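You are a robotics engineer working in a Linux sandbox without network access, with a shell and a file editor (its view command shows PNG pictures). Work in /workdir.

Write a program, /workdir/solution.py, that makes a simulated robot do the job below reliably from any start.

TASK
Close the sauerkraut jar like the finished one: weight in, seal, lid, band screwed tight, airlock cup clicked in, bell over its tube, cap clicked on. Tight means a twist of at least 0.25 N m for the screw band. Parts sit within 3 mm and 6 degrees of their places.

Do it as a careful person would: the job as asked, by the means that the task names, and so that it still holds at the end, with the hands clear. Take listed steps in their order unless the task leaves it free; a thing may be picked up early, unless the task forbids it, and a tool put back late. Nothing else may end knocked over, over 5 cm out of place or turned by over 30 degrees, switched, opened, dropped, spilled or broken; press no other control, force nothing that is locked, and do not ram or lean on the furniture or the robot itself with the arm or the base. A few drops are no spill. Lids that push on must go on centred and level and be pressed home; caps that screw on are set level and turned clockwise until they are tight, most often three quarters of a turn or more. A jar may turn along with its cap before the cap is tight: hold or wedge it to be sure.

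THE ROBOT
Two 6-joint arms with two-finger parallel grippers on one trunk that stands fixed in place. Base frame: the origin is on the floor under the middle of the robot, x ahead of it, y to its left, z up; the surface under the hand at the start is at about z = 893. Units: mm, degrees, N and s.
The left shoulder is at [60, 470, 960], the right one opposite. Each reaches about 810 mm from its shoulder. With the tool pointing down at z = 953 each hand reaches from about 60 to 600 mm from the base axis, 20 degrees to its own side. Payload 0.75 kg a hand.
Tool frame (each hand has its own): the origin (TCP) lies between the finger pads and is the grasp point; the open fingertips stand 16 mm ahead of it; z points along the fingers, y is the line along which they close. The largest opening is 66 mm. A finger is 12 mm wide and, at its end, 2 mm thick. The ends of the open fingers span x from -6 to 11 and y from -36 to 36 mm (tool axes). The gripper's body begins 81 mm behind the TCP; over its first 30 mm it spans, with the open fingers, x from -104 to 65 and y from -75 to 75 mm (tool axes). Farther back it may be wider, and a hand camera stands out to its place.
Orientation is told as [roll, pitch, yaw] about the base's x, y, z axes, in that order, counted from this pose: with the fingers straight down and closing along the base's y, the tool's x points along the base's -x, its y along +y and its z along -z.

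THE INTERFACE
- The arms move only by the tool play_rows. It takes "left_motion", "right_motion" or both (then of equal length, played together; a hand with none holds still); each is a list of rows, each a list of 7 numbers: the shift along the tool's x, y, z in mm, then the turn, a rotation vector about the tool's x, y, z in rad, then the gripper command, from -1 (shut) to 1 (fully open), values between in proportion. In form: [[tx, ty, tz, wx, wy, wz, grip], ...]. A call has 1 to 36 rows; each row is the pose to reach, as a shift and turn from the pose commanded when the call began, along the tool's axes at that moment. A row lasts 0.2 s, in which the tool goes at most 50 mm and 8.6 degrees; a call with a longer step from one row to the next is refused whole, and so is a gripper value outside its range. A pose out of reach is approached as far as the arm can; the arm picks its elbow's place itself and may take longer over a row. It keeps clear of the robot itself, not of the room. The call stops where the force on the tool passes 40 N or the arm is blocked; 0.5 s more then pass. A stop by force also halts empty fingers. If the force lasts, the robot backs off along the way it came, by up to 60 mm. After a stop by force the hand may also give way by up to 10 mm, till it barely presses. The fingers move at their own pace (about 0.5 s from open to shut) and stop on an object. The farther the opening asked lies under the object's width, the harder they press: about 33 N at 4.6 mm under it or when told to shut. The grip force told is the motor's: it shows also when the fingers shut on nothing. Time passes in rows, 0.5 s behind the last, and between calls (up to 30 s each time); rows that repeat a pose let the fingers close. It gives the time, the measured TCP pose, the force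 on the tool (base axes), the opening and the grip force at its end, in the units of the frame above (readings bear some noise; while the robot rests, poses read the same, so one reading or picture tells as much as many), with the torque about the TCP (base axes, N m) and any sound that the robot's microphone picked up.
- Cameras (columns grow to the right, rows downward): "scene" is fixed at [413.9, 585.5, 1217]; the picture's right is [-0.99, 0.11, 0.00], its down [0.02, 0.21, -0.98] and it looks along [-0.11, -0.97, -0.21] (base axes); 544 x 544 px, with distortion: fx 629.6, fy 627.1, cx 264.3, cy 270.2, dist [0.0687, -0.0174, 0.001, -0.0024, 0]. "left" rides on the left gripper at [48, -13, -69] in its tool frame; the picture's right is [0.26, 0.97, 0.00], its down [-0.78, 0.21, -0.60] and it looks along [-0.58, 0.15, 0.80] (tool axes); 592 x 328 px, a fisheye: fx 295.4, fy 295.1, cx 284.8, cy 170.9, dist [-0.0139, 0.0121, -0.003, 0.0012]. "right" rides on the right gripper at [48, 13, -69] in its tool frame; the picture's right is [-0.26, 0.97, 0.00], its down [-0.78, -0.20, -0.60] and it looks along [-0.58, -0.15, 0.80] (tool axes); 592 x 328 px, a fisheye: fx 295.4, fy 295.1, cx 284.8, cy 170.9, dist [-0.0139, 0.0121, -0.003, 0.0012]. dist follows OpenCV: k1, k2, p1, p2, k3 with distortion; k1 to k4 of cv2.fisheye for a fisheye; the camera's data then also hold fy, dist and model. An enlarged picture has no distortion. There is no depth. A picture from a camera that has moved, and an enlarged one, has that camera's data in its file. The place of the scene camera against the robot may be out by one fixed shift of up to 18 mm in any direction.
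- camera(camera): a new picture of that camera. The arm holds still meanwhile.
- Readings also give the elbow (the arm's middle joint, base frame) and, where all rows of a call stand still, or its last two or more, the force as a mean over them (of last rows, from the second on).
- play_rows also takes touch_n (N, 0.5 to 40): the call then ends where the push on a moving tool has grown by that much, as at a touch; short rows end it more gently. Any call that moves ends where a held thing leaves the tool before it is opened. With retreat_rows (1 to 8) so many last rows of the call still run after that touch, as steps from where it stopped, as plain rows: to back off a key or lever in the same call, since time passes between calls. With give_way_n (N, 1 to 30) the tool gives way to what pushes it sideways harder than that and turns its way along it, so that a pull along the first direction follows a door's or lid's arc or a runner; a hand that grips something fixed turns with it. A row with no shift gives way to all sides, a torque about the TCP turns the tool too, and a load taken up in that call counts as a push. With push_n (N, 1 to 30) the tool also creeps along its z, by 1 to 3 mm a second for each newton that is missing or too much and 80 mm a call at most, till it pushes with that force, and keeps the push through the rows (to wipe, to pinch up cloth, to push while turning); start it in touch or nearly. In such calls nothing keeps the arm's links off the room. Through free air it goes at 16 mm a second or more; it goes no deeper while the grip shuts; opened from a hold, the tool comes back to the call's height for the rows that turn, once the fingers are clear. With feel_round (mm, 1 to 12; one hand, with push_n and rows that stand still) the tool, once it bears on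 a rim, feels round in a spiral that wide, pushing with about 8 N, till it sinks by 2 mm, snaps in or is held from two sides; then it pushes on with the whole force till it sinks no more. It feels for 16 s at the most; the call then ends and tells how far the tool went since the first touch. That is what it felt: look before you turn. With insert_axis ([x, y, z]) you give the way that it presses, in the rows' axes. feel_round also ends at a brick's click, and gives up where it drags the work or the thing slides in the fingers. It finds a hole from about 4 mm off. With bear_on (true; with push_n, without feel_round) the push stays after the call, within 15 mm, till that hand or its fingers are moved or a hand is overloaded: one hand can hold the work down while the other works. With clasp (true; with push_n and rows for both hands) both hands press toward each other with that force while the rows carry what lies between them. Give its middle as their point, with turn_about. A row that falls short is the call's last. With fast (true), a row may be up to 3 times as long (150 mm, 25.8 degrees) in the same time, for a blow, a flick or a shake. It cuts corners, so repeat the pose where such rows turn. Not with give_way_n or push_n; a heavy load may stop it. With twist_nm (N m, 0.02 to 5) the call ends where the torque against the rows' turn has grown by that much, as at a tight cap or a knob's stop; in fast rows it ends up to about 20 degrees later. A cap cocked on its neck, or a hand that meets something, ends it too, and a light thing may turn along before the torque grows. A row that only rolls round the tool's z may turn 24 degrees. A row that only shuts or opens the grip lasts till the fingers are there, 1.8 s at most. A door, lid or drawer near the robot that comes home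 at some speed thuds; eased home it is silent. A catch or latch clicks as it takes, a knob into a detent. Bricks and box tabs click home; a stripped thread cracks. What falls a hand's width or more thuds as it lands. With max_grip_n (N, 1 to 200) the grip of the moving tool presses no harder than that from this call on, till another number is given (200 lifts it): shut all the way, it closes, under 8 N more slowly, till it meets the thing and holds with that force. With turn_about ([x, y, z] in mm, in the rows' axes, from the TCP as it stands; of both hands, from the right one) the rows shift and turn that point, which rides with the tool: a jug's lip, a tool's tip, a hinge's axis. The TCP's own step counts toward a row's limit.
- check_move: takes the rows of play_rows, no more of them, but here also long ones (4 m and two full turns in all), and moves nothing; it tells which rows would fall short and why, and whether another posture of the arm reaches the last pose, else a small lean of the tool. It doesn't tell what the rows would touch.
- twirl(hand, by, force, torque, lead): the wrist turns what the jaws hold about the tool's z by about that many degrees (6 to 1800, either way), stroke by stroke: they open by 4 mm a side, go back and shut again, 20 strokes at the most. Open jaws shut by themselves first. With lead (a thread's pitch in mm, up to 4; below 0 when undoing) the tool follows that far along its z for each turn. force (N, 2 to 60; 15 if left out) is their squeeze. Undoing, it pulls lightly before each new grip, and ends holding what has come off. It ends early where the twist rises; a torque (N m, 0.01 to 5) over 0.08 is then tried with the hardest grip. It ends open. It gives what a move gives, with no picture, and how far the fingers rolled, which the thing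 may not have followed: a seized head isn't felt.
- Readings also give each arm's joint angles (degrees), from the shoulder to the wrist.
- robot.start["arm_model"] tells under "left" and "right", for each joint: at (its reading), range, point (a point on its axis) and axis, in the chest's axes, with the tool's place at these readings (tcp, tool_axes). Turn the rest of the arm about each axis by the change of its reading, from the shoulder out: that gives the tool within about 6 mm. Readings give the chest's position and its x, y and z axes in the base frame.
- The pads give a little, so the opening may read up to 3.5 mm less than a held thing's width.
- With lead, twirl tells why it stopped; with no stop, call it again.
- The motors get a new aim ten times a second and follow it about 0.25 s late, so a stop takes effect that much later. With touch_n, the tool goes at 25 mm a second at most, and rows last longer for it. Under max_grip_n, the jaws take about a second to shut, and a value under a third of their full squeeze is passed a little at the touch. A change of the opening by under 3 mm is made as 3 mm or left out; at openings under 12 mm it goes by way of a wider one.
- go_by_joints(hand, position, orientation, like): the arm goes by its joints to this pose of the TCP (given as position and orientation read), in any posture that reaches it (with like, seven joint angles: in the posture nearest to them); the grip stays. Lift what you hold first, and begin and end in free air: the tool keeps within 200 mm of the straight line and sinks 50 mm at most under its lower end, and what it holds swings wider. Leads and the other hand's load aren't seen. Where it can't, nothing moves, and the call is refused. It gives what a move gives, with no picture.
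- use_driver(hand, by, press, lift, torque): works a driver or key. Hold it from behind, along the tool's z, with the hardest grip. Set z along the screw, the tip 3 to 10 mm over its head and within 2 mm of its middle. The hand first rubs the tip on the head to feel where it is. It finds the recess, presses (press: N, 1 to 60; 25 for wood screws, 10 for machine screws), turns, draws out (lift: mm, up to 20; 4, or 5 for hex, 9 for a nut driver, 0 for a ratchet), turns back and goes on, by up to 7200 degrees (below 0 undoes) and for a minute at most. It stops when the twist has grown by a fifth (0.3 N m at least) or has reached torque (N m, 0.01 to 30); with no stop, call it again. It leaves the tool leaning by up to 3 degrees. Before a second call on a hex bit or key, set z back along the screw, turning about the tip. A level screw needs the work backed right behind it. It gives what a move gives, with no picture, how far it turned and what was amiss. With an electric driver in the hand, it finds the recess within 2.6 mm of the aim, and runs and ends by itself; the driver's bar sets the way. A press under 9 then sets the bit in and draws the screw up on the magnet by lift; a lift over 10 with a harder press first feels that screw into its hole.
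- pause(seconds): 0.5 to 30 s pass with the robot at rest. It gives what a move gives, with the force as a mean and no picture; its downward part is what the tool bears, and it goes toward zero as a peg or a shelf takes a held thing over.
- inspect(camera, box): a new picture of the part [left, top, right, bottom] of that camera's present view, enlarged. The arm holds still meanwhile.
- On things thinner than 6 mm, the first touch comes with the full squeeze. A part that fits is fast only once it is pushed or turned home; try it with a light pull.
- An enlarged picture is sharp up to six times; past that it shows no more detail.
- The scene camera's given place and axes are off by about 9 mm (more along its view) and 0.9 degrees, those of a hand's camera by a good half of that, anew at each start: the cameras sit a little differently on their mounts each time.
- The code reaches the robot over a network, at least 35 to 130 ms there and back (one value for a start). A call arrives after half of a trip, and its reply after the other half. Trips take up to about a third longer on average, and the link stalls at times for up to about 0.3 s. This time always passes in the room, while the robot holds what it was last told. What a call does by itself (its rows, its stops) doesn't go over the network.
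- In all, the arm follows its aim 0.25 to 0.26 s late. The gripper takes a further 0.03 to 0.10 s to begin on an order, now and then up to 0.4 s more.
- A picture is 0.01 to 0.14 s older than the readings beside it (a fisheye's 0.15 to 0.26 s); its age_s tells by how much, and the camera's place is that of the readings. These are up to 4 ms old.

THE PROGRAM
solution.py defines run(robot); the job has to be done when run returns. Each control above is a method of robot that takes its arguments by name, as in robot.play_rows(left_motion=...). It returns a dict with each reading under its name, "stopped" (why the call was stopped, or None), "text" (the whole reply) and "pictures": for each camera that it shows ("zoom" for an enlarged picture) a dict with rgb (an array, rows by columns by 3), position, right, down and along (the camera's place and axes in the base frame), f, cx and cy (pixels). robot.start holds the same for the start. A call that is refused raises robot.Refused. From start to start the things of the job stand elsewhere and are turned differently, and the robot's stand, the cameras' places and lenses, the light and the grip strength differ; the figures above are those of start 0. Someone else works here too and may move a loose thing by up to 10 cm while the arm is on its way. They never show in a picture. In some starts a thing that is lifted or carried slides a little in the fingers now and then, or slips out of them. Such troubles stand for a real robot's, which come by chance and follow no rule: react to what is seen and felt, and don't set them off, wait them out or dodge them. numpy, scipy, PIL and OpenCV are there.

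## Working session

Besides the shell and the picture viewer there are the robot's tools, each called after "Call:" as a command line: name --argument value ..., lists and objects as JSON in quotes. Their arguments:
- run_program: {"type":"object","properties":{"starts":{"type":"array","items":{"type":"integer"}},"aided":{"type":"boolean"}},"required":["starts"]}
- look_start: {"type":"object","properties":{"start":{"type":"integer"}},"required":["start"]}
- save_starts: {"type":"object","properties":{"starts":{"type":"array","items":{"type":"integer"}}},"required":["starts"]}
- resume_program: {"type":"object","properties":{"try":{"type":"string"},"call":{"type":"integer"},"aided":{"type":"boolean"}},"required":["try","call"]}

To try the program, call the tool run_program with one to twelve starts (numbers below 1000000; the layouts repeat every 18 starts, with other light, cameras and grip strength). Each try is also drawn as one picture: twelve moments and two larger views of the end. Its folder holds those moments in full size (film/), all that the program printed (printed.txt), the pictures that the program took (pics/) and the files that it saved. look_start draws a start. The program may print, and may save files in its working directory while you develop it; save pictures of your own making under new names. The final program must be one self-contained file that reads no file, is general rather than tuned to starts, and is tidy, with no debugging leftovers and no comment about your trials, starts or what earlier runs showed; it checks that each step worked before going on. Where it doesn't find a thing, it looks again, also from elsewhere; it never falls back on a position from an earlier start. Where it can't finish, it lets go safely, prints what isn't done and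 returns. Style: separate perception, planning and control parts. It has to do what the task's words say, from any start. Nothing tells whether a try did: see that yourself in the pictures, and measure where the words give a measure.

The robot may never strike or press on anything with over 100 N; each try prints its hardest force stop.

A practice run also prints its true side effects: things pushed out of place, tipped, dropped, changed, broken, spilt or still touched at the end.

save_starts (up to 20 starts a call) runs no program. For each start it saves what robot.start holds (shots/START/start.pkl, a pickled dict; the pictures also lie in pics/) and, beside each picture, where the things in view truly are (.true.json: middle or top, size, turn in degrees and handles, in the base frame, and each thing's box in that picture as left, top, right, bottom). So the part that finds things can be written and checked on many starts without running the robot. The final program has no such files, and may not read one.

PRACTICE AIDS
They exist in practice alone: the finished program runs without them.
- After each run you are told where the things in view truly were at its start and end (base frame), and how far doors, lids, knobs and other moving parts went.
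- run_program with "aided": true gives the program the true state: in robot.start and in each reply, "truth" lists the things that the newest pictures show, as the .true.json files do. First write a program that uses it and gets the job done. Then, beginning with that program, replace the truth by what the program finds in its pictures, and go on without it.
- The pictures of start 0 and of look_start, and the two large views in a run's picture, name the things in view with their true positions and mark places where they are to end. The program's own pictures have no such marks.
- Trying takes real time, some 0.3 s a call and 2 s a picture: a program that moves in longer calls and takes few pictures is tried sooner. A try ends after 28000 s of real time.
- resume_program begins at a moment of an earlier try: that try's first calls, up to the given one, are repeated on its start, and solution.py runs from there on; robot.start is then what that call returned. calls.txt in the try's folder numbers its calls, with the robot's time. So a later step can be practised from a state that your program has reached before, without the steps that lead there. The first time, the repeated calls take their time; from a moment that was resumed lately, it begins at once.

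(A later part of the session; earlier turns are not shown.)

Call:
run_program --starts '[40,43,51,41,36,53,47,56]' --aided true

```text
start 40: the program ran to its end; ended at 801 s after 484 calls; force stops 0; side effects: none; picture: runs/045_start40/film.png
truly, at the start (base frame, mm): sauerkraut jar middle [442.0, 103.0, 955.0], turned -153.0 degrees; pickle weight middle [331.0, 58.0, 906.0], turned -137.0 degrees; jar seal middle [337.0, 182.0, 898.0], turned 14.0 degrees; airlock lid middle [380.0, -105.0, 904.0], turned -93.0 degrees; airlock bell middle [375.0, -8.0, 908.0], turned -175.0 degrees; screw band middle [455.0, 211.0, 902.0], turned -173.0 degrees; airlock cup middle [555.0, 175.0, 910.0], turned 110.0 degrees; dust cap middle [490.0, 8.0, 899.0], turned 25.0 degrees; waffle iron lid middle [470.0, -248.0, 982.0], turned to -0.0 degrees (shut 0.0, open 100.0); airlock stand middle [532.0, 210.0, 903.0], turned -180.0 degrees; waffle iron middle [470.0, -265.0, 929.0], turned -180.0 degrees; finished kraut jar middle [620.0, 70.0, 992.0], turned -135.0 degrees; vacuum pump knob middle [700.0, -340.0, 1099.0], slid to -0.0 (shut 0.0, open 26.0); vacuum canister lid middle [700.0, -333.0, 1042.0], turned to -0.0 degrees (shut 0.0, open 102.0); waffle iron dial middle [528.0, -162.0, 929.0], turned to 0.0 degrees (shut 0.0, open 90.0)
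truly, at the end (base frame, mm): sauerkraut jar middle [397.0, 103.0, 955.0], turned -163.0 degrees; pickle weight middle [396.0, 104.0, 996.0], turned -153.0 degrees; airlock lid middle [397.0, 104.0, 1026.0], turned -83.0 degrees; airlock bell middle [398.0, 102.0, 1061.0], turned 134.0 degrees; screw band middle [397.0, 103.0, 1016.0], turned -92.0 degrees; airlock cup middle [397.0, 104.0, 1055.0], turned 125.0 degrees; dust cap middle [397.0, 104.0, 1084.0], turned -21.0 degrees; waffle iron lid middle [470.0, -248.0, 982.0], turned to -0.0 degrees (shut 0.0, open 100.0); waffle iron middle [470.0, -265.0, 929.0], turned -180.0 degrees; airlock stand middle [532.0, 210.0, 903.0], turned -180.0 degrees
truly, parts that move: waffle iron lid turns from 0 (shut) to 100 (open) degrees: -0 at the start, -0 to -0 on the way, -0 at the end; vacuum pump knob slides from 0 (shut) to 26 (open) mm: -0 at the start, -0 to -0 on the way, -0 at the end; vacuum canister lid turns from 0 (shut) to 102 (open) degrees: -0 at the start, -0 to -0 on the way, -0 at the end; waffle iron dial turns from 0 (shut) to 90 (open) degrees: 0 at the start, 0 to 0 on the way, 0 at the end; top baking drawer slides from 0 (shut) to 392 (open) mm: 0 at the start, 0 to 0 on the way, 0 at the end; vacuum release button slides from 0 (shut) to 3 (open) mm: -0 at the start, -0 to -0 on the way, -0 at the end; coffee mill crank turns from 0 (shut) to 360 (open) degrees: -0 at the start, -0 to -0 on the way, -0 at the end; second baking drawer slides from 0 (shut) to 392 (open) mm: 0 at the start, 0 to 0 on the way, 0 at the end
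undone []

start 43: the program ran to its end; ended at 746 s after 454 calls; force stops 0; side effects: none; picture: runs/045_start43/film.png
truly, at the start (base frame, mm): sauerkraut jar middle [474.0, 109.0, 955.0], turned -125.0 degrees; pickle weight middle [647.0, 173.0, 906.0], turned 37.0 degrees; jar seal middle [366.0, 128.0, 898.0], turned 177.0 degrees; airlock lid middle [335.0, 11.0, 904.0], turned -176.0 degrees; airlock bell middle [319.0, 210.0, 908.0], turned 29.0 degrees; screw band middle [443.0, 210.0, 902.0], turned -95.0 degrees; airlock cup middle [535.0, 252.0, 910.0], turned -112.0 degrees; dust cap middle [426.0, 20.0, 899.0], turned -178.0 degrees; waffle iron lid middle [470.0, -248.0, 982.0], turned to -0.0 degrees (shut 0.0, open 100.0); waffle iron middle [470.0, -265.0, 929.0], turned -180.0 degrees; airlock stand middle [532.0, 210.0, 903.0], turned 180.0 degrees; vacuum pump knob middle [700.0, -340.0, 1099.0], slid to -0.0 (shut 0.0, open 26.0); vacuum canister lid middle [700.0, -333.0, 1042.0], turned to -0.0 degrees (shut 0.0, open 102.0); waffle iron dial middle [528.0, -162.0, 929.0], turned to 0.0 degrees (shut 0.0, open 90.0)
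truly, at the end (base frame, mm): sauerkraut jar middle [431.0, 107.0, 955.0], turned -134.0 degrees; pickle weight middle [431.0, 106.0, 996.0], turned 22.0 degrees; jar seal middle [431.0, 107.0, 1016.0], turned -180.0 degrees; airlock lid middle [431.0, 107.0, 1026.0], turned -164.0 degrees; airlock bell middle [430.0, 108.0, 1061.0], turned 29.0 degrees; screw band middle [431.0, 107.0, 1016.0], turned 79.0 degrees; airlock cup middle [431.0, 107.0, 1055.0], turned 96.0 degrees; dust cap middle [431.0, 107.0, 1084.0], turned 116.0 degrees; waffle iron lid middle [470.0, -248.0, 982.0], turned to -0.0 degrees (shut 0.0, open 100.0); waffle iron middle [470.0, -265.0, 929.0], turned -180.0 degrees; airlock stand middle [532.0, 210.0, 903.0], turned 180.0 degrees
truly, parts that move: waffle iron lid turns from 0 (shut) to 100 (open) degrees: -0 at the start, -0 to -0 on the way, -0 at the end; vacuum pump knob slides from 0 (shut) to 26 (open) mm: -0 at the start, -0 to -0 on the way, -0 at the end; vacuum canister lid turns from 0 (shut) to 102 (open) degrees: -0 at the start, -0 to -0 on the way, -0 at the end; waffle iron dial turns from 0 (shut) to 90 (open) degrees: 0 at the start, 0 to 0 on the way, 0 at the end; top baking drawer slides from 0 (shut) to 392 (open) mm: 0 at the start, 0 to 0 on the way, 0 at the end; coffee mill crank turns from 0 (shut) to 360 (open) degrees: -0 at the start, -0 to -0 on the way, -0 at the end; vacuum release button slides from 0 (shut) to 3 (open) mm: -0 at the start, -0 to -0 on the way, -0 at the end; second baking drawer slides from 0 (shut) to 392 (open) mm: 0 at the start, 0 to 0 on the way, 0 at the end
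undone []

start 51: the program ran to its end; ended at 781 s after 490 calls; force stops 0; side effects: none; picture: runs/045_start51/film.png
truly, at the start (base frame, mm): sauerkraut jar middle [503.0, -129.0, 955.0], turned 84.0 degrees; pickle weight middle [488.0, -294.0, 906.0], turned 152.0 degrees; jar seal middle [311.0, 54.0, 898.0], turned 124.0 degrees; airlock lid middle [375.0, -223.0, 904.0], turned -121.0 degrees; airlock bell middle [514.0, -46.0, 908.0], turned -80.0 degrees; screw band middle [422.0, 41.0, 902.0], turned -123.0 degrees; airlock cup middle [396.0, -46.0, 910.0], turned -107.0 degrees; dust cap middle [373.0, -114.0, 899.0], turned -86.0 degrees; waffle iron lid middle [470.0, -449.0, 982.0], turned to -0.0 degrees (shut 0.0, open 100.0); waffle iron dial middle [528.0, -363.0, 929.0], turned to 0.0 degrees (shut 0.0, open 90.0); finished kraut jar middle [620.0, -130.0, 992.0], turned -135.0 degrees; airlock stand middle [532.0, 10.0, 903.0], turned 180.0 degrees; waffle iron middle [470.0, -466.0, 929.0], turned 180.0 degrees; batter jug middle [634.0, -259.0, 943.0], turned 110.0 degrees
truly, at the end (base frame, mm): sauerkraut jar middle [448.0, -143.0, 955.0], turned 78.0 degrees; pickle weight middle [448.0, -142.0, 996.0], turned -75.0 degrees; jar seal middle [448.0, -143.0, 1016.0], turned 101.0 degrees; airlock lid middle [448.0, -142.0, 1026.0], turned -129.0 degrees; airlock bell middle [446.0, -142.0, 1061.0], turned -105.0 degrees; screw band middle [448.0, -143.0, 1016.0], turned 0.0 degrees; airlock cup middle [448.0, -142.0, 1055.0], turned -140.0 degrees; dust cap middle [448.0, -142.0, 1084.0], turned -51.0 degrees; waffle iron lid middle [470.0, -449.0, 982.0], turned to -0.0 degrees (shut 0.0, open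 100.0); waffle iron middle [470.0, -466.0, 929.0], turned 180.0 degrees; waffle iron dial middle [528.0, -363.0, 929.0], turned to 0.0 degrees (shut 0.0, open 90.0)
truly, parts that move: waffle iron lid turns from 0 (shut) to 100 (open) degrees: -0 at the start, -0 to -0 on the way, -0 at the end; waffle iron dial turns from 0 (shut) to 90 (open) degrees: 0 at the start, 0 to 0 on the way, 0 at the end; top baking drawer slides from 0 (shut) to 392 (open) mm: 0 at the start, 0 to 0 on the way, 0 at the end; vacuum pump knob slides from 0 (shut) to 26 (open) mm: -0 at the start, -0 to -0 on the way, -0 at the end; vacuum canister lid turns from 0 (shut) to 102 (open) degrees: -0 at the start, -0 to -0 on the way, -0 at the end; coffee mill crank turns from 0 (shut) to 360 (open) degrees: -0 at the start, -0 to -0 on the way, -0 at the end; vacuum release button slides from 0 (shut) to 3 (open) mm: -0 at the start, -0 to -0 on the way, -0 at the end; second baking drawer slides from 0 (shut) to 392 (open) mm: 0 at the start, 0 to 0 on the way, 0 at the end
undone []

start 41: the program ran to its end; ended at 1054 s after 542 calls; force stops 0; side effects: none; picture: runs/045_start41/film.png
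truly, at the start (base frame, mm): sauerkraut jar middle [460.0, 11.0, 955.0], turned -116.0 degrees; pickle weight middle [306.0, 134.0, 906.0], turned 66.0 degrees; jar seal middle [334.0, 40.0, 898.0], turned 30.0 degrees; airlock lid middle [360.0, -45.0, 904.0], turned 174.0 degrees; airlock bell middle [473.0, -174.0, 908.0], turned 69.0 degrees; screw band middle [439.0, 126.0, 902.0], turned -35.0 degrees; airlock cup middle [613.0, 98.0, 910.0], turned -17.0 degrees; dust cap middle [439.0, -88.0, 899.0], turned 178.0 degrees; waffle iron lid middle [470.0, -348.0, 982.0], turned to -0.0 degrees (shut 0.0, open 100.0); airlock stand middle [532.0, 110.0, 903.0], turned -180.0 degrees; waffle iron dial middle [528.0, -262.0, 929.0], turned to 0.0 degrees (shut 0.0, open 90.0); waffle iron middle [470.0, -365.0, 929.0], turned -180.0 degrees; finished kraut jar middle [620.0, -30.0, 992.0], turned -135.0 degrees; batter jug middle [634.0, -159.0, 943.0], turned 110.0 degrees
truly, at the end (base frame, mm): 
truly, parts that move: waffle iron lid turns from 0 (shut) to 100 (open) degrees: -0 at the start, -0 to -0 on the way, -0 at the end; waffle iron dial turns from 0 (shut) to 90 (open) degrees: 0 at the start, 0 to 0 on the way, 0 at the end; top baking drawer slides from 0 (shut) to 392 (open) mm: 0 at the start, 0 to 0 on the way, 0 at the end; vacuum pump knob slides from 0 (shut) to 26 (open) mm: -0 at the start, -0 to -0 on the way, -0 at the end; vacuum canister lid turns from 0 (shut) to 102 (open) degrees: -0 at the start, -0 to -0 on the way, -0 at the end; vacuum release button slides from 0 (shut) to 3 (open) mm: -0 at the start, -0 to -0 on the way, -0 at the end; coffee mill crank turns from 0 (shut) to 360 (open) degrees: -0 at the start,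 -0 to -0 on the way, -0 at the end; second baking drawer slides from 0 (shut) to 392 (open) mm: 0 at the start, 0 to 0 on the way, 0 at the end
undone ['jar within reach of both hands', 'band screwed tight', 'cup clicked in', 'bell over the tube', 'cap clicked on']

start 36: the program ran to its end; ended at 667 s after 400 calls; force stops 0; side effects: pk bell is still touched; picture: runs/045_start36/film.png
truly, at the start (base frame, mm): sauerkraut jar middle [480.0, -112.0, 955.0], turned 111.0 degrees; pickle weight middle [347.0, -34.0, 906.0], turned 177.0 degrees; jar seal middle [332.0, -145.0, 898.0], turned -82.0 degrees; airlock lid middle [413.0, -291.0, 904.0], turned 121.0 degrees; airlock bell middle [407.0, -53.0, 908.0], turned 25.0 degrees; screw band middle [455.0, 27.0, 902.0], turned 176.0 degrees; airlock cup middle [546.0, -32.0, 910.0], turned 84.0 degrees; dust cap middle [414.0, -195.0, 899.0], turned 171.0 degrees; waffle iron lid middle [470.0, -449.0, 982.0], turned to -0.0 degrees (shut 0.0, open 100.0); waffle iron middle [470.0, -466.0, 929.0], turned 180.0 degrees; finished kraut jar middle [620.0, -130.0, 992.0], turned -135.0 degrees; airlock stand middle [532.0, 10.0, 903.0], turned 180.0 degrees; batter jug middle [634.0, -259.0, 943.0], turned 110.0 degrees
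truly, at the end (base frame, mm): sauerkraut jar middle [366.0, -121.0, 955.0], turned 118.0 degrees; pickle weight middle [366.0, -120.0, 996.0], turned 170.0 degrees; jar seal middle [366.0, -121.0, 1016.0], turned -86.0 degrees; airlock lid middle [366.0, -121.0, 1026.0], turned -151.0 degrees; airlock bell middle [406.0, -54.0, 928.0], turned 25.0 degrees; screw band middle [366.0, -121.0, 1016.0], turned -14.0 degrees; airlock cup middle [366.0, -121.0, 1055.0], turned -119.0 degrees; dust cap middle [414.0, -195.0, 899.0], turned 171.0 degrees; airlock stand middle [532.0, 11.0, 903.0], turned 180.0 degrees; finished kraut jar middle [620.0, -130.0, 992.0], turned -135.0 degrees; top baking drawer middle [540.0, -144.0, 743.0], slid to 0.0 (shut 0.0, open 392.0); batter jug middle [634.0, -259.0, 943.0], turned 110.0 degrees; waffle iron dial middle [528.0, -363.0, 929.0], turned to 0.0 degrees (shut 0.0, open 90.0); waffle iron lid middle [470.0, -449.0, 982.0], turned to -0.0 degrees (shut 0.0, open 100.0); waffle iron middle [470.0, -466.0, 929.0], turned 180.0 degrees; second baking drawer middle [540.0, -144.0, 563.0], slid to 0.0 (shut 0.0, open 392.0)
truly, parts that move: waffle iron lid turns from 0 (shut) to 100 (open) degrees: -0 at the start, -0 to -0 on the way, -0 at the end; waffle iron dial turns from 0 (shut) to 90 (open) degrees: 0 at the start, 0 to 0 on the way, 0 at the end; top baking drawer slides from 0 (shut) to 392 (open) mm: 0 at the start, 0 to 0 on the way, 0 at the end; vacuum pump knob slides from 0 (shut) to 26 (open) mm: -0 at the start, -0 to -0 on the way, -0 at the end; vacuum canister lid turns from 0 (shut) to 102 (open) degrees: -0 at the start, -0 to -0 on the way, -0 at the end; coffee mill crank turns from 0 (shut) to 360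 (open) degrees: -0 at the start, -0 to -0 on the way, -0 at the end; vacuum release button slides from 0 (shut) to 3 (open) mm: -0 at the start, -0 to -0 on the way, -0 at the end; second baking drawer slides from 0 (shut) to 392 (open) mm: 0 at the start, 0 to 0 on the way, 0 at the end
undone ['bell over the tube', 'cap clicked on']

start 53: the program ran to its end; ended at 906 s after 527 calls; force stops 0; side effects: none; picture: runs/045_start53/film.png
truly, at the start (base frame, mm): sauerkraut jar middle [427.0, 35.0, 955.0], turned 99.0 degrees; pickle weight middle [504.0, -157.0, 906.0], turned 23.0 degrees; jar seal middle [334.0, -1.0, 898.0], turned -134.0 degrees; airlock lid middle [359.0, -136.0, 904.0], turned 136.0 degrees; airlock bell middle [439.0, -238.0, 908.0], turned -47.0 degrees; screw band middle [671.0, 75.0, 902.0], turned -92.0 degrees; airlock cup middle [404.0, 146.0, 910.0], turned 93.0 degrees; dust cap middle [490.0, -61.0, 899.0], turned -171.0 degrees; waffle iron lid middle [470.0, -348.0, 982.0], turned to -0.0 degrees (shut 0.0, open 100.0); airlock stand middle [532.0, 110.0, 903.0], turned -180.0 degrees; waffle iron dial middle [528.0, -262.0, 929.0], turned to 0.0 degrees (shut 0.0, open 90.0); waffle iron middle [470.0, -365.0, 929.0], turned -180.0 degrees; finished kraut jar middle [620.0, -30.0, 992.0], turned -135.0 degrees; batter jug middle [634.0, -159.0, 943.0], turned 110.0 degrees
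truly, at the end (base frame, mm): sauerkraut jar middle [382.0, -73.0, 955.0], turned 76.0 degrees; pickle weight middle [384.0, -74.0, 996.0], turned 97.0 degrees; airlock lid middle [381.0, -74.0, 1026.0], turned 160.0 degrees; airlock bell middle [379.0, -72.0, 1061.0], turned 27.0 degrees; screw band middle [382.0, -73.0, 1016.0], turned 34.0 degrees; airlock cup middle [381.0, -74.0, 1055.0], turned 64.0 degrees; dust cap middle [381.0, -74.0, 1084.0], turned -148.0 degrees; waffle iron lid middle [470.0, -348.0, 982.0], turned to -0.0 degrees (shut 0.0, open 100.0); waffle iron middle [470.0, -365.0, 929.0], turned -180.0 degrees; waffle iron dial middle [528.0, -262.0, 929.0], turned to 0.0 degrees (shut 0.0, open 90.0)
truly, parts that move: waffle iron lid turns from 0 (shut) to 100 (open) degrees: -0 at the start, -0 to -0 on the way, -0 at the end; waffle iron dial turns from 0 (shut) to 90 (open) degrees: 0 at the start, 0 to 0 on the way, 0 at the end; top baking drawer slides from 0 (shut) to 392 (open) mm: 0 at the start, 0 to 0 on the way, 0 at the end; vacuum pump knob slides from 0 (shut) to 26 (open) mm: -0 at the start, -0 to -0 on the way, -0 at the end; vacuum canister lid turns from 0 (shut) to 102 (open) degrees: -0 at the start, -0 to -0 on the way, -0 at the end; coffee mill crank turns from 0 (shut) to 360 (open) degrees: -0 at the start, -0 to -0 on the way, -0 at the end; vacuum release button slides from 0 (shut) to 3 (open) mm: -0 at the start, -0 to -0 on the way, -0 at the end; second baking drawer slides from 0 (shut) to 392 (open) mm: 0 at the start, 0 to 0 on the way, 0 at the end
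undone []

start 47: the program ran to its end; ended at 900 s after 513 calls; force stops 0; side effects: none; picture: runs/045_start47/film.png
truly, at the start (base frame, mm): sauerkraut jar middle [437.0, 88.0, 955.0], turned -8.0 degrees; pickle weight middle [341.0, 231.0, 906.0], turned 122.0 degrees; jar seal middle [364.0, -12.0, 898.0], turned -28.0 degrees; airlock lid middle [329.0, 134.0, 904.0], turned -137.0 degrees; airlock bell middle [348.0, -117.0, 908.0], turned 21.0 degrees; screw band middle [453.0, 215.0, 902.0], turned 162.0 degrees; airlock cup middle [542.0, 168.0, 910.0], turned 97.0 degrees; dust cap middle [448.0, 5.0, 899.0], turned -176.0 degrees; waffle iron lid middle [470.0, -248.0, 982.0], turned to -0.0 degrees (shut 0.0, open 100.0); waffle iron dial middle [528.0, -162.0, 929.0], turned to 0.0 degrees (shut 0.0, open 90.0); waffle iron middle [470.0, -265.0, 929.0], turned -180.0 degrees; airlock stand middle [532.0, 210.0, 903.0], turned -180.0 degrees; finished kraut jar middle [620.0, 70.0, 992.0], turned -135.0 degrees; batter jug middle [634.0, -59.0, 943.0], turned 110.0 degrees
truly, at the end (base frame, mm): sauerkraut jar middle [407.0, 98.0, 955.0], turned -4.0 degrees; pickle weight middle [409.0, 98.0, 996.0], turned 115.0 degrees; jar seal middle [407.0, 98.0, 1016.0], turned -30.0 degrees; airlock lid middle [407.0, 97.0, 1026.0], turned -125.0 degrees; airlock bell middle [410.0, 95.0, 1061.0], turned 38.0 degrees; screw band middle [407.0, 98.0, 1016.0], turned -52.0 degrees; airlock cup middle [407.0, 97.0, 1055.0], turned 64.0 degrees; dust cap middle [407.0, 97.0, 1084.0], turned 102.0 degrees; waffle iron lid middle [470.0, -248.0, 982.0], turned to -0.0 degrees (shut 0.0, open 100.0); waffle iron middle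 [470.0, -265.0, 929.0], turned -180.0 degrees; airlock stand middle [532.0, 210.0, 903.0], turned -180.0 degrees
truly, parts that move: waffle iron lid turns from 0 (shut) to 100 (open) degrees: -0 at the start, -0 to -0 on the way, -0 at the end; waffle iron dial turns from 0 (shut) to 90 (open) degrees: 0 at the start, 0 to 0 on the way, 0 at the end; top baking drawer slides from 0 (shut) to 392 (open) mm: 0 at the start, 0 to 0 on the way, 0 at the end; vacuum pump knob slides from 0 (shut) to 26 (open) mm: -0 at the start, -0 to -0 on the way, -0 at the end; vacuum canister lid turns from 0 (shut) to 102 (open) degrees: -0 at the start, -0 to -0 on the way, -0 at the end; coffee mill crank turns from 0 (shut) to 360 (open) degrees: -0 at the start, -0 to -0 on the way, -0 at the end; vacuum release button slides from 0 (shut) to 3 (open) mm: -0 at the start, -0 to -0 on the way, -0 at the end; second baking drawer slides from 0 (shut) to 392 (open) mm: 0 at the start, 0 to 0 on the way, 0 at the end
undone []

start 56: the program ran to its end; ended at 824 s after 505 calls; force stops 0; side effects: none; picture: runs/045_start56/film.png
truly, at the start (base frame, mm): sauerkraut jar middle [474.0, 123.0, 955.0], turned -103.0 degrees; pickle weight middle [414.0, 32.0, 906.0], turned 76.0 degrees; jar seal middle [445.0, -48.0, 898.0], turned -55.0 degrees; airlock lid middle [629.0, -13.0, 904.0], turned 102.0 degrees; airlock bell middle [347.0, 107.0, 908.0], turned 0.0 degrees; screw band middle [370.0, 182.0, 902.0], turned -134.0 degrees; airlock cup middle [578.0, 337.0, 910.0], turned -103.0 degrees; dust cap middle [499.0, 21.0, 899.0], turned -137.0 degrees; airlock stand middle [440.0, 242.0, 903.0], turned -135.0 degrees; finished kraut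 jar middle [601.0, 205.0, 992.0], turned -90.0 degrees
truly, at the end (base frame, mm): sauerkraut jar middle [455.0, 136.0, 955.0], turned -103.0 degrees; pickle weight middle [455.0, 135.0, 996.0], turned 43.0 degrees; jar seal middle [455.0, 135.0, 1016.0], turned -38.0 degrees; airlock lid middle [455.0, 135.0, 1026.0], turned 87.0 degrees; airlock bell middle [453.0, 137.0, 1061.0], turned 12.0 degrees; screw band middle [455.0, 136.0, 1016.0], turned 0.0 degrees; airlock cup middle [455.0, 135.0, 1055.0], turned 86.0 degrees; dust cap middle [455.0, 135.0, 1084.0], turned 141.0 degrees; airlock stand middle [440.0, 242.0, 903.0], turned -135.0 degrees
truly, parts that move: waffle iron dial turns from 0 (shut) to 90 (open) degrees: 0 at the start, 0 to 0 on the way, 0 at the end; waffle iron lid turns from 0 (shut) to 100 (open) degrees: -0 at the start, -0 to -0 on the way, -0 at the end; top baking drawer slides from 0 (shut) to 392 (open) mm: 0 at the start, 0 to 0 on the way, 0 at the end; vacuum pump knob slides from 0 (shut) to 26 (open) mm: -0 at the start, -0 to -0 on the way, -0 at the end; vacuum canister lid turns from 0 (shut) to 102 (open) degrees: -0 at the start, -0 to -0 on the way, -0 at the end; second baking drawer slides from 0 (shut) to 392 (open) mm: 0 at the start, 0 to 0 on the way, 0 at the end
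undone []
```

```bash
cd /workdir; ls; wc -l src/*; grep PRINT runs/045*/out.txt | cut -c1-220
```

```text
build.py
carry.py
dev.sh
dg.py
dimfit.py
dims.json
ed.py
err.pkl
fits.pkl
g.py
lg.py
lib
lineup.py
mont.py
pics
rel.py
runs
shots
slides.py
solution.py
src
src_ctx3
src_ctx5
src_ctx6
src_ctx7
src_ctx8
start0
t.py
t2.py
t_blob.py
t_cand.py
t_cup.py
t_dim.py
t_find.py
t_map.py
t_plan.py
tab.py
timing.py
tt.py
v
   313 src/a_geometry.py
    95 src/b_models.py
   699 src/c_perception.py
   541 src/d_planning.py
   201 src/e_control.py
   573 src/f_task.py
  2422 total
runs/045_start36/out.txt:[400] PRINT bell over the tube: there is no free way for the right arm
runs/045_start36/out.txt:[400] PRINT bell over the tube: there is no free way for the right arm
runs/045_start36/out.txt:[400] PRINT bell over the tube: there is no free way for the right arm
runs/045_start36/out.txt:[400] PRINT bell over the tube: there is no free way for the right arm
runs/045_start36/out.txt:[400] PRINT bell over the tube: there is no free way for the right arm
runs/045_start36/out.txt:[400] PRINT bell over the tube: there is no free way for the right arm
runs/045_start36/out.txt:[400] PRINT bell over the tube: there is no free way for the right arm
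runs/045_start36/out.txt:[400] PRINT bell over the tube: there is no free way for the right arm
runs/045_start36/out.txt:[400] PRINT putting down: there is no free way for the right arm
runs/045_start36/out.txt:[400] PRINT putting down: there is no free way for the right arm
runs/045_start36/out.txt:[400] PRINT putting down: there is no free way for the right arm
runs/045_start36/out.txt:[400] PRINT putting down: there is no free way for the right arm
runs/045_start36/out.txt:[400] PRINT putting down: there is no free way for the right arm
runs/045_start36/out.txt:[400] PRINT putting down: there is no free way for the right arm
runs/045_start36/out.txt:[400] PRINT putting down: there is no free way for the right arm
runs/045_start36/out.txt:[400] PRINT putting down: there is no free way for the right arm
runs/045_start36/out.txt:[400] PRINT parking: there is no free way for the right arm
runs/045_start36/out.txt:[400] PRINT parking: there is no free way for the right arm
runs/045_start36/out.txt:[400] PRINT parking: there is no free way for the right arm
runs/045_start36/out.txt:[400] PRINT parking: there is no free way for the right arm
runs/045_start36/out.txt:[400] PRINT parking: there is no free way for the right arm
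runs/045_start36/out.txt:[400] PRINT parking: there is no free way for the right arm
runs/045_start36/out.txt:[400] PRINT parking: there is no free way for the right arm
runs/045_start36/out.txt:[400] PRINT parking: there is no free way for the right arm
runs/045_start40/out.txt:[99] PRINT weight in: the weight is not where it was
runs/045_start41/out.txt:[227] PRINT jar within reach of both hands: the right arm was off its course
runs/045_start41/out.txt:[271] PRINT jar within reach of both hands: the jar is nowhere to be seen
runs/045_start41/out.txt:[316] PRINT jar within reach of both hands: the jar is nowhere to be seen
runs/045_start41/out.txt:[361] PRINT jar within reach of both hands: the jar is nowhere to be seen
runs/045_start41/out.txt:[406] PRINT jar within reach of both hands: the jar is nowhere to be seen
runs/045_start41/out.txt:[451] PRINT jar within reach of both hands: the jar is nowhere to be seen
runs/045_start41/out.txt:[496] PRINT jar within reach of both hands: the jar is nowhere to be seen
runs/045_start41/out.txt:[541] PRINT jar within reach of both hands: the jar is nowhere to be seen
runs/045_start47/out.txt:[127] PRINT seal on: the seal is not where it was
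runs/045_start47/out.txt:[171] PRINT seal on: the seal did not go straight down
runs/045_start51/out.txt:[242] PRINT band screwed tight: the band has been moved
runs/045_start53/out.txt:[406] PRINT bell over the tube: there is no way to take the bell
runs/045_start53/out.txt:[429] PRINT bell over the tube: there is no free way for the right arm
runs/045_start56/out.txt:[464] PRINT cap clicked on: the cap did not go straight down
```

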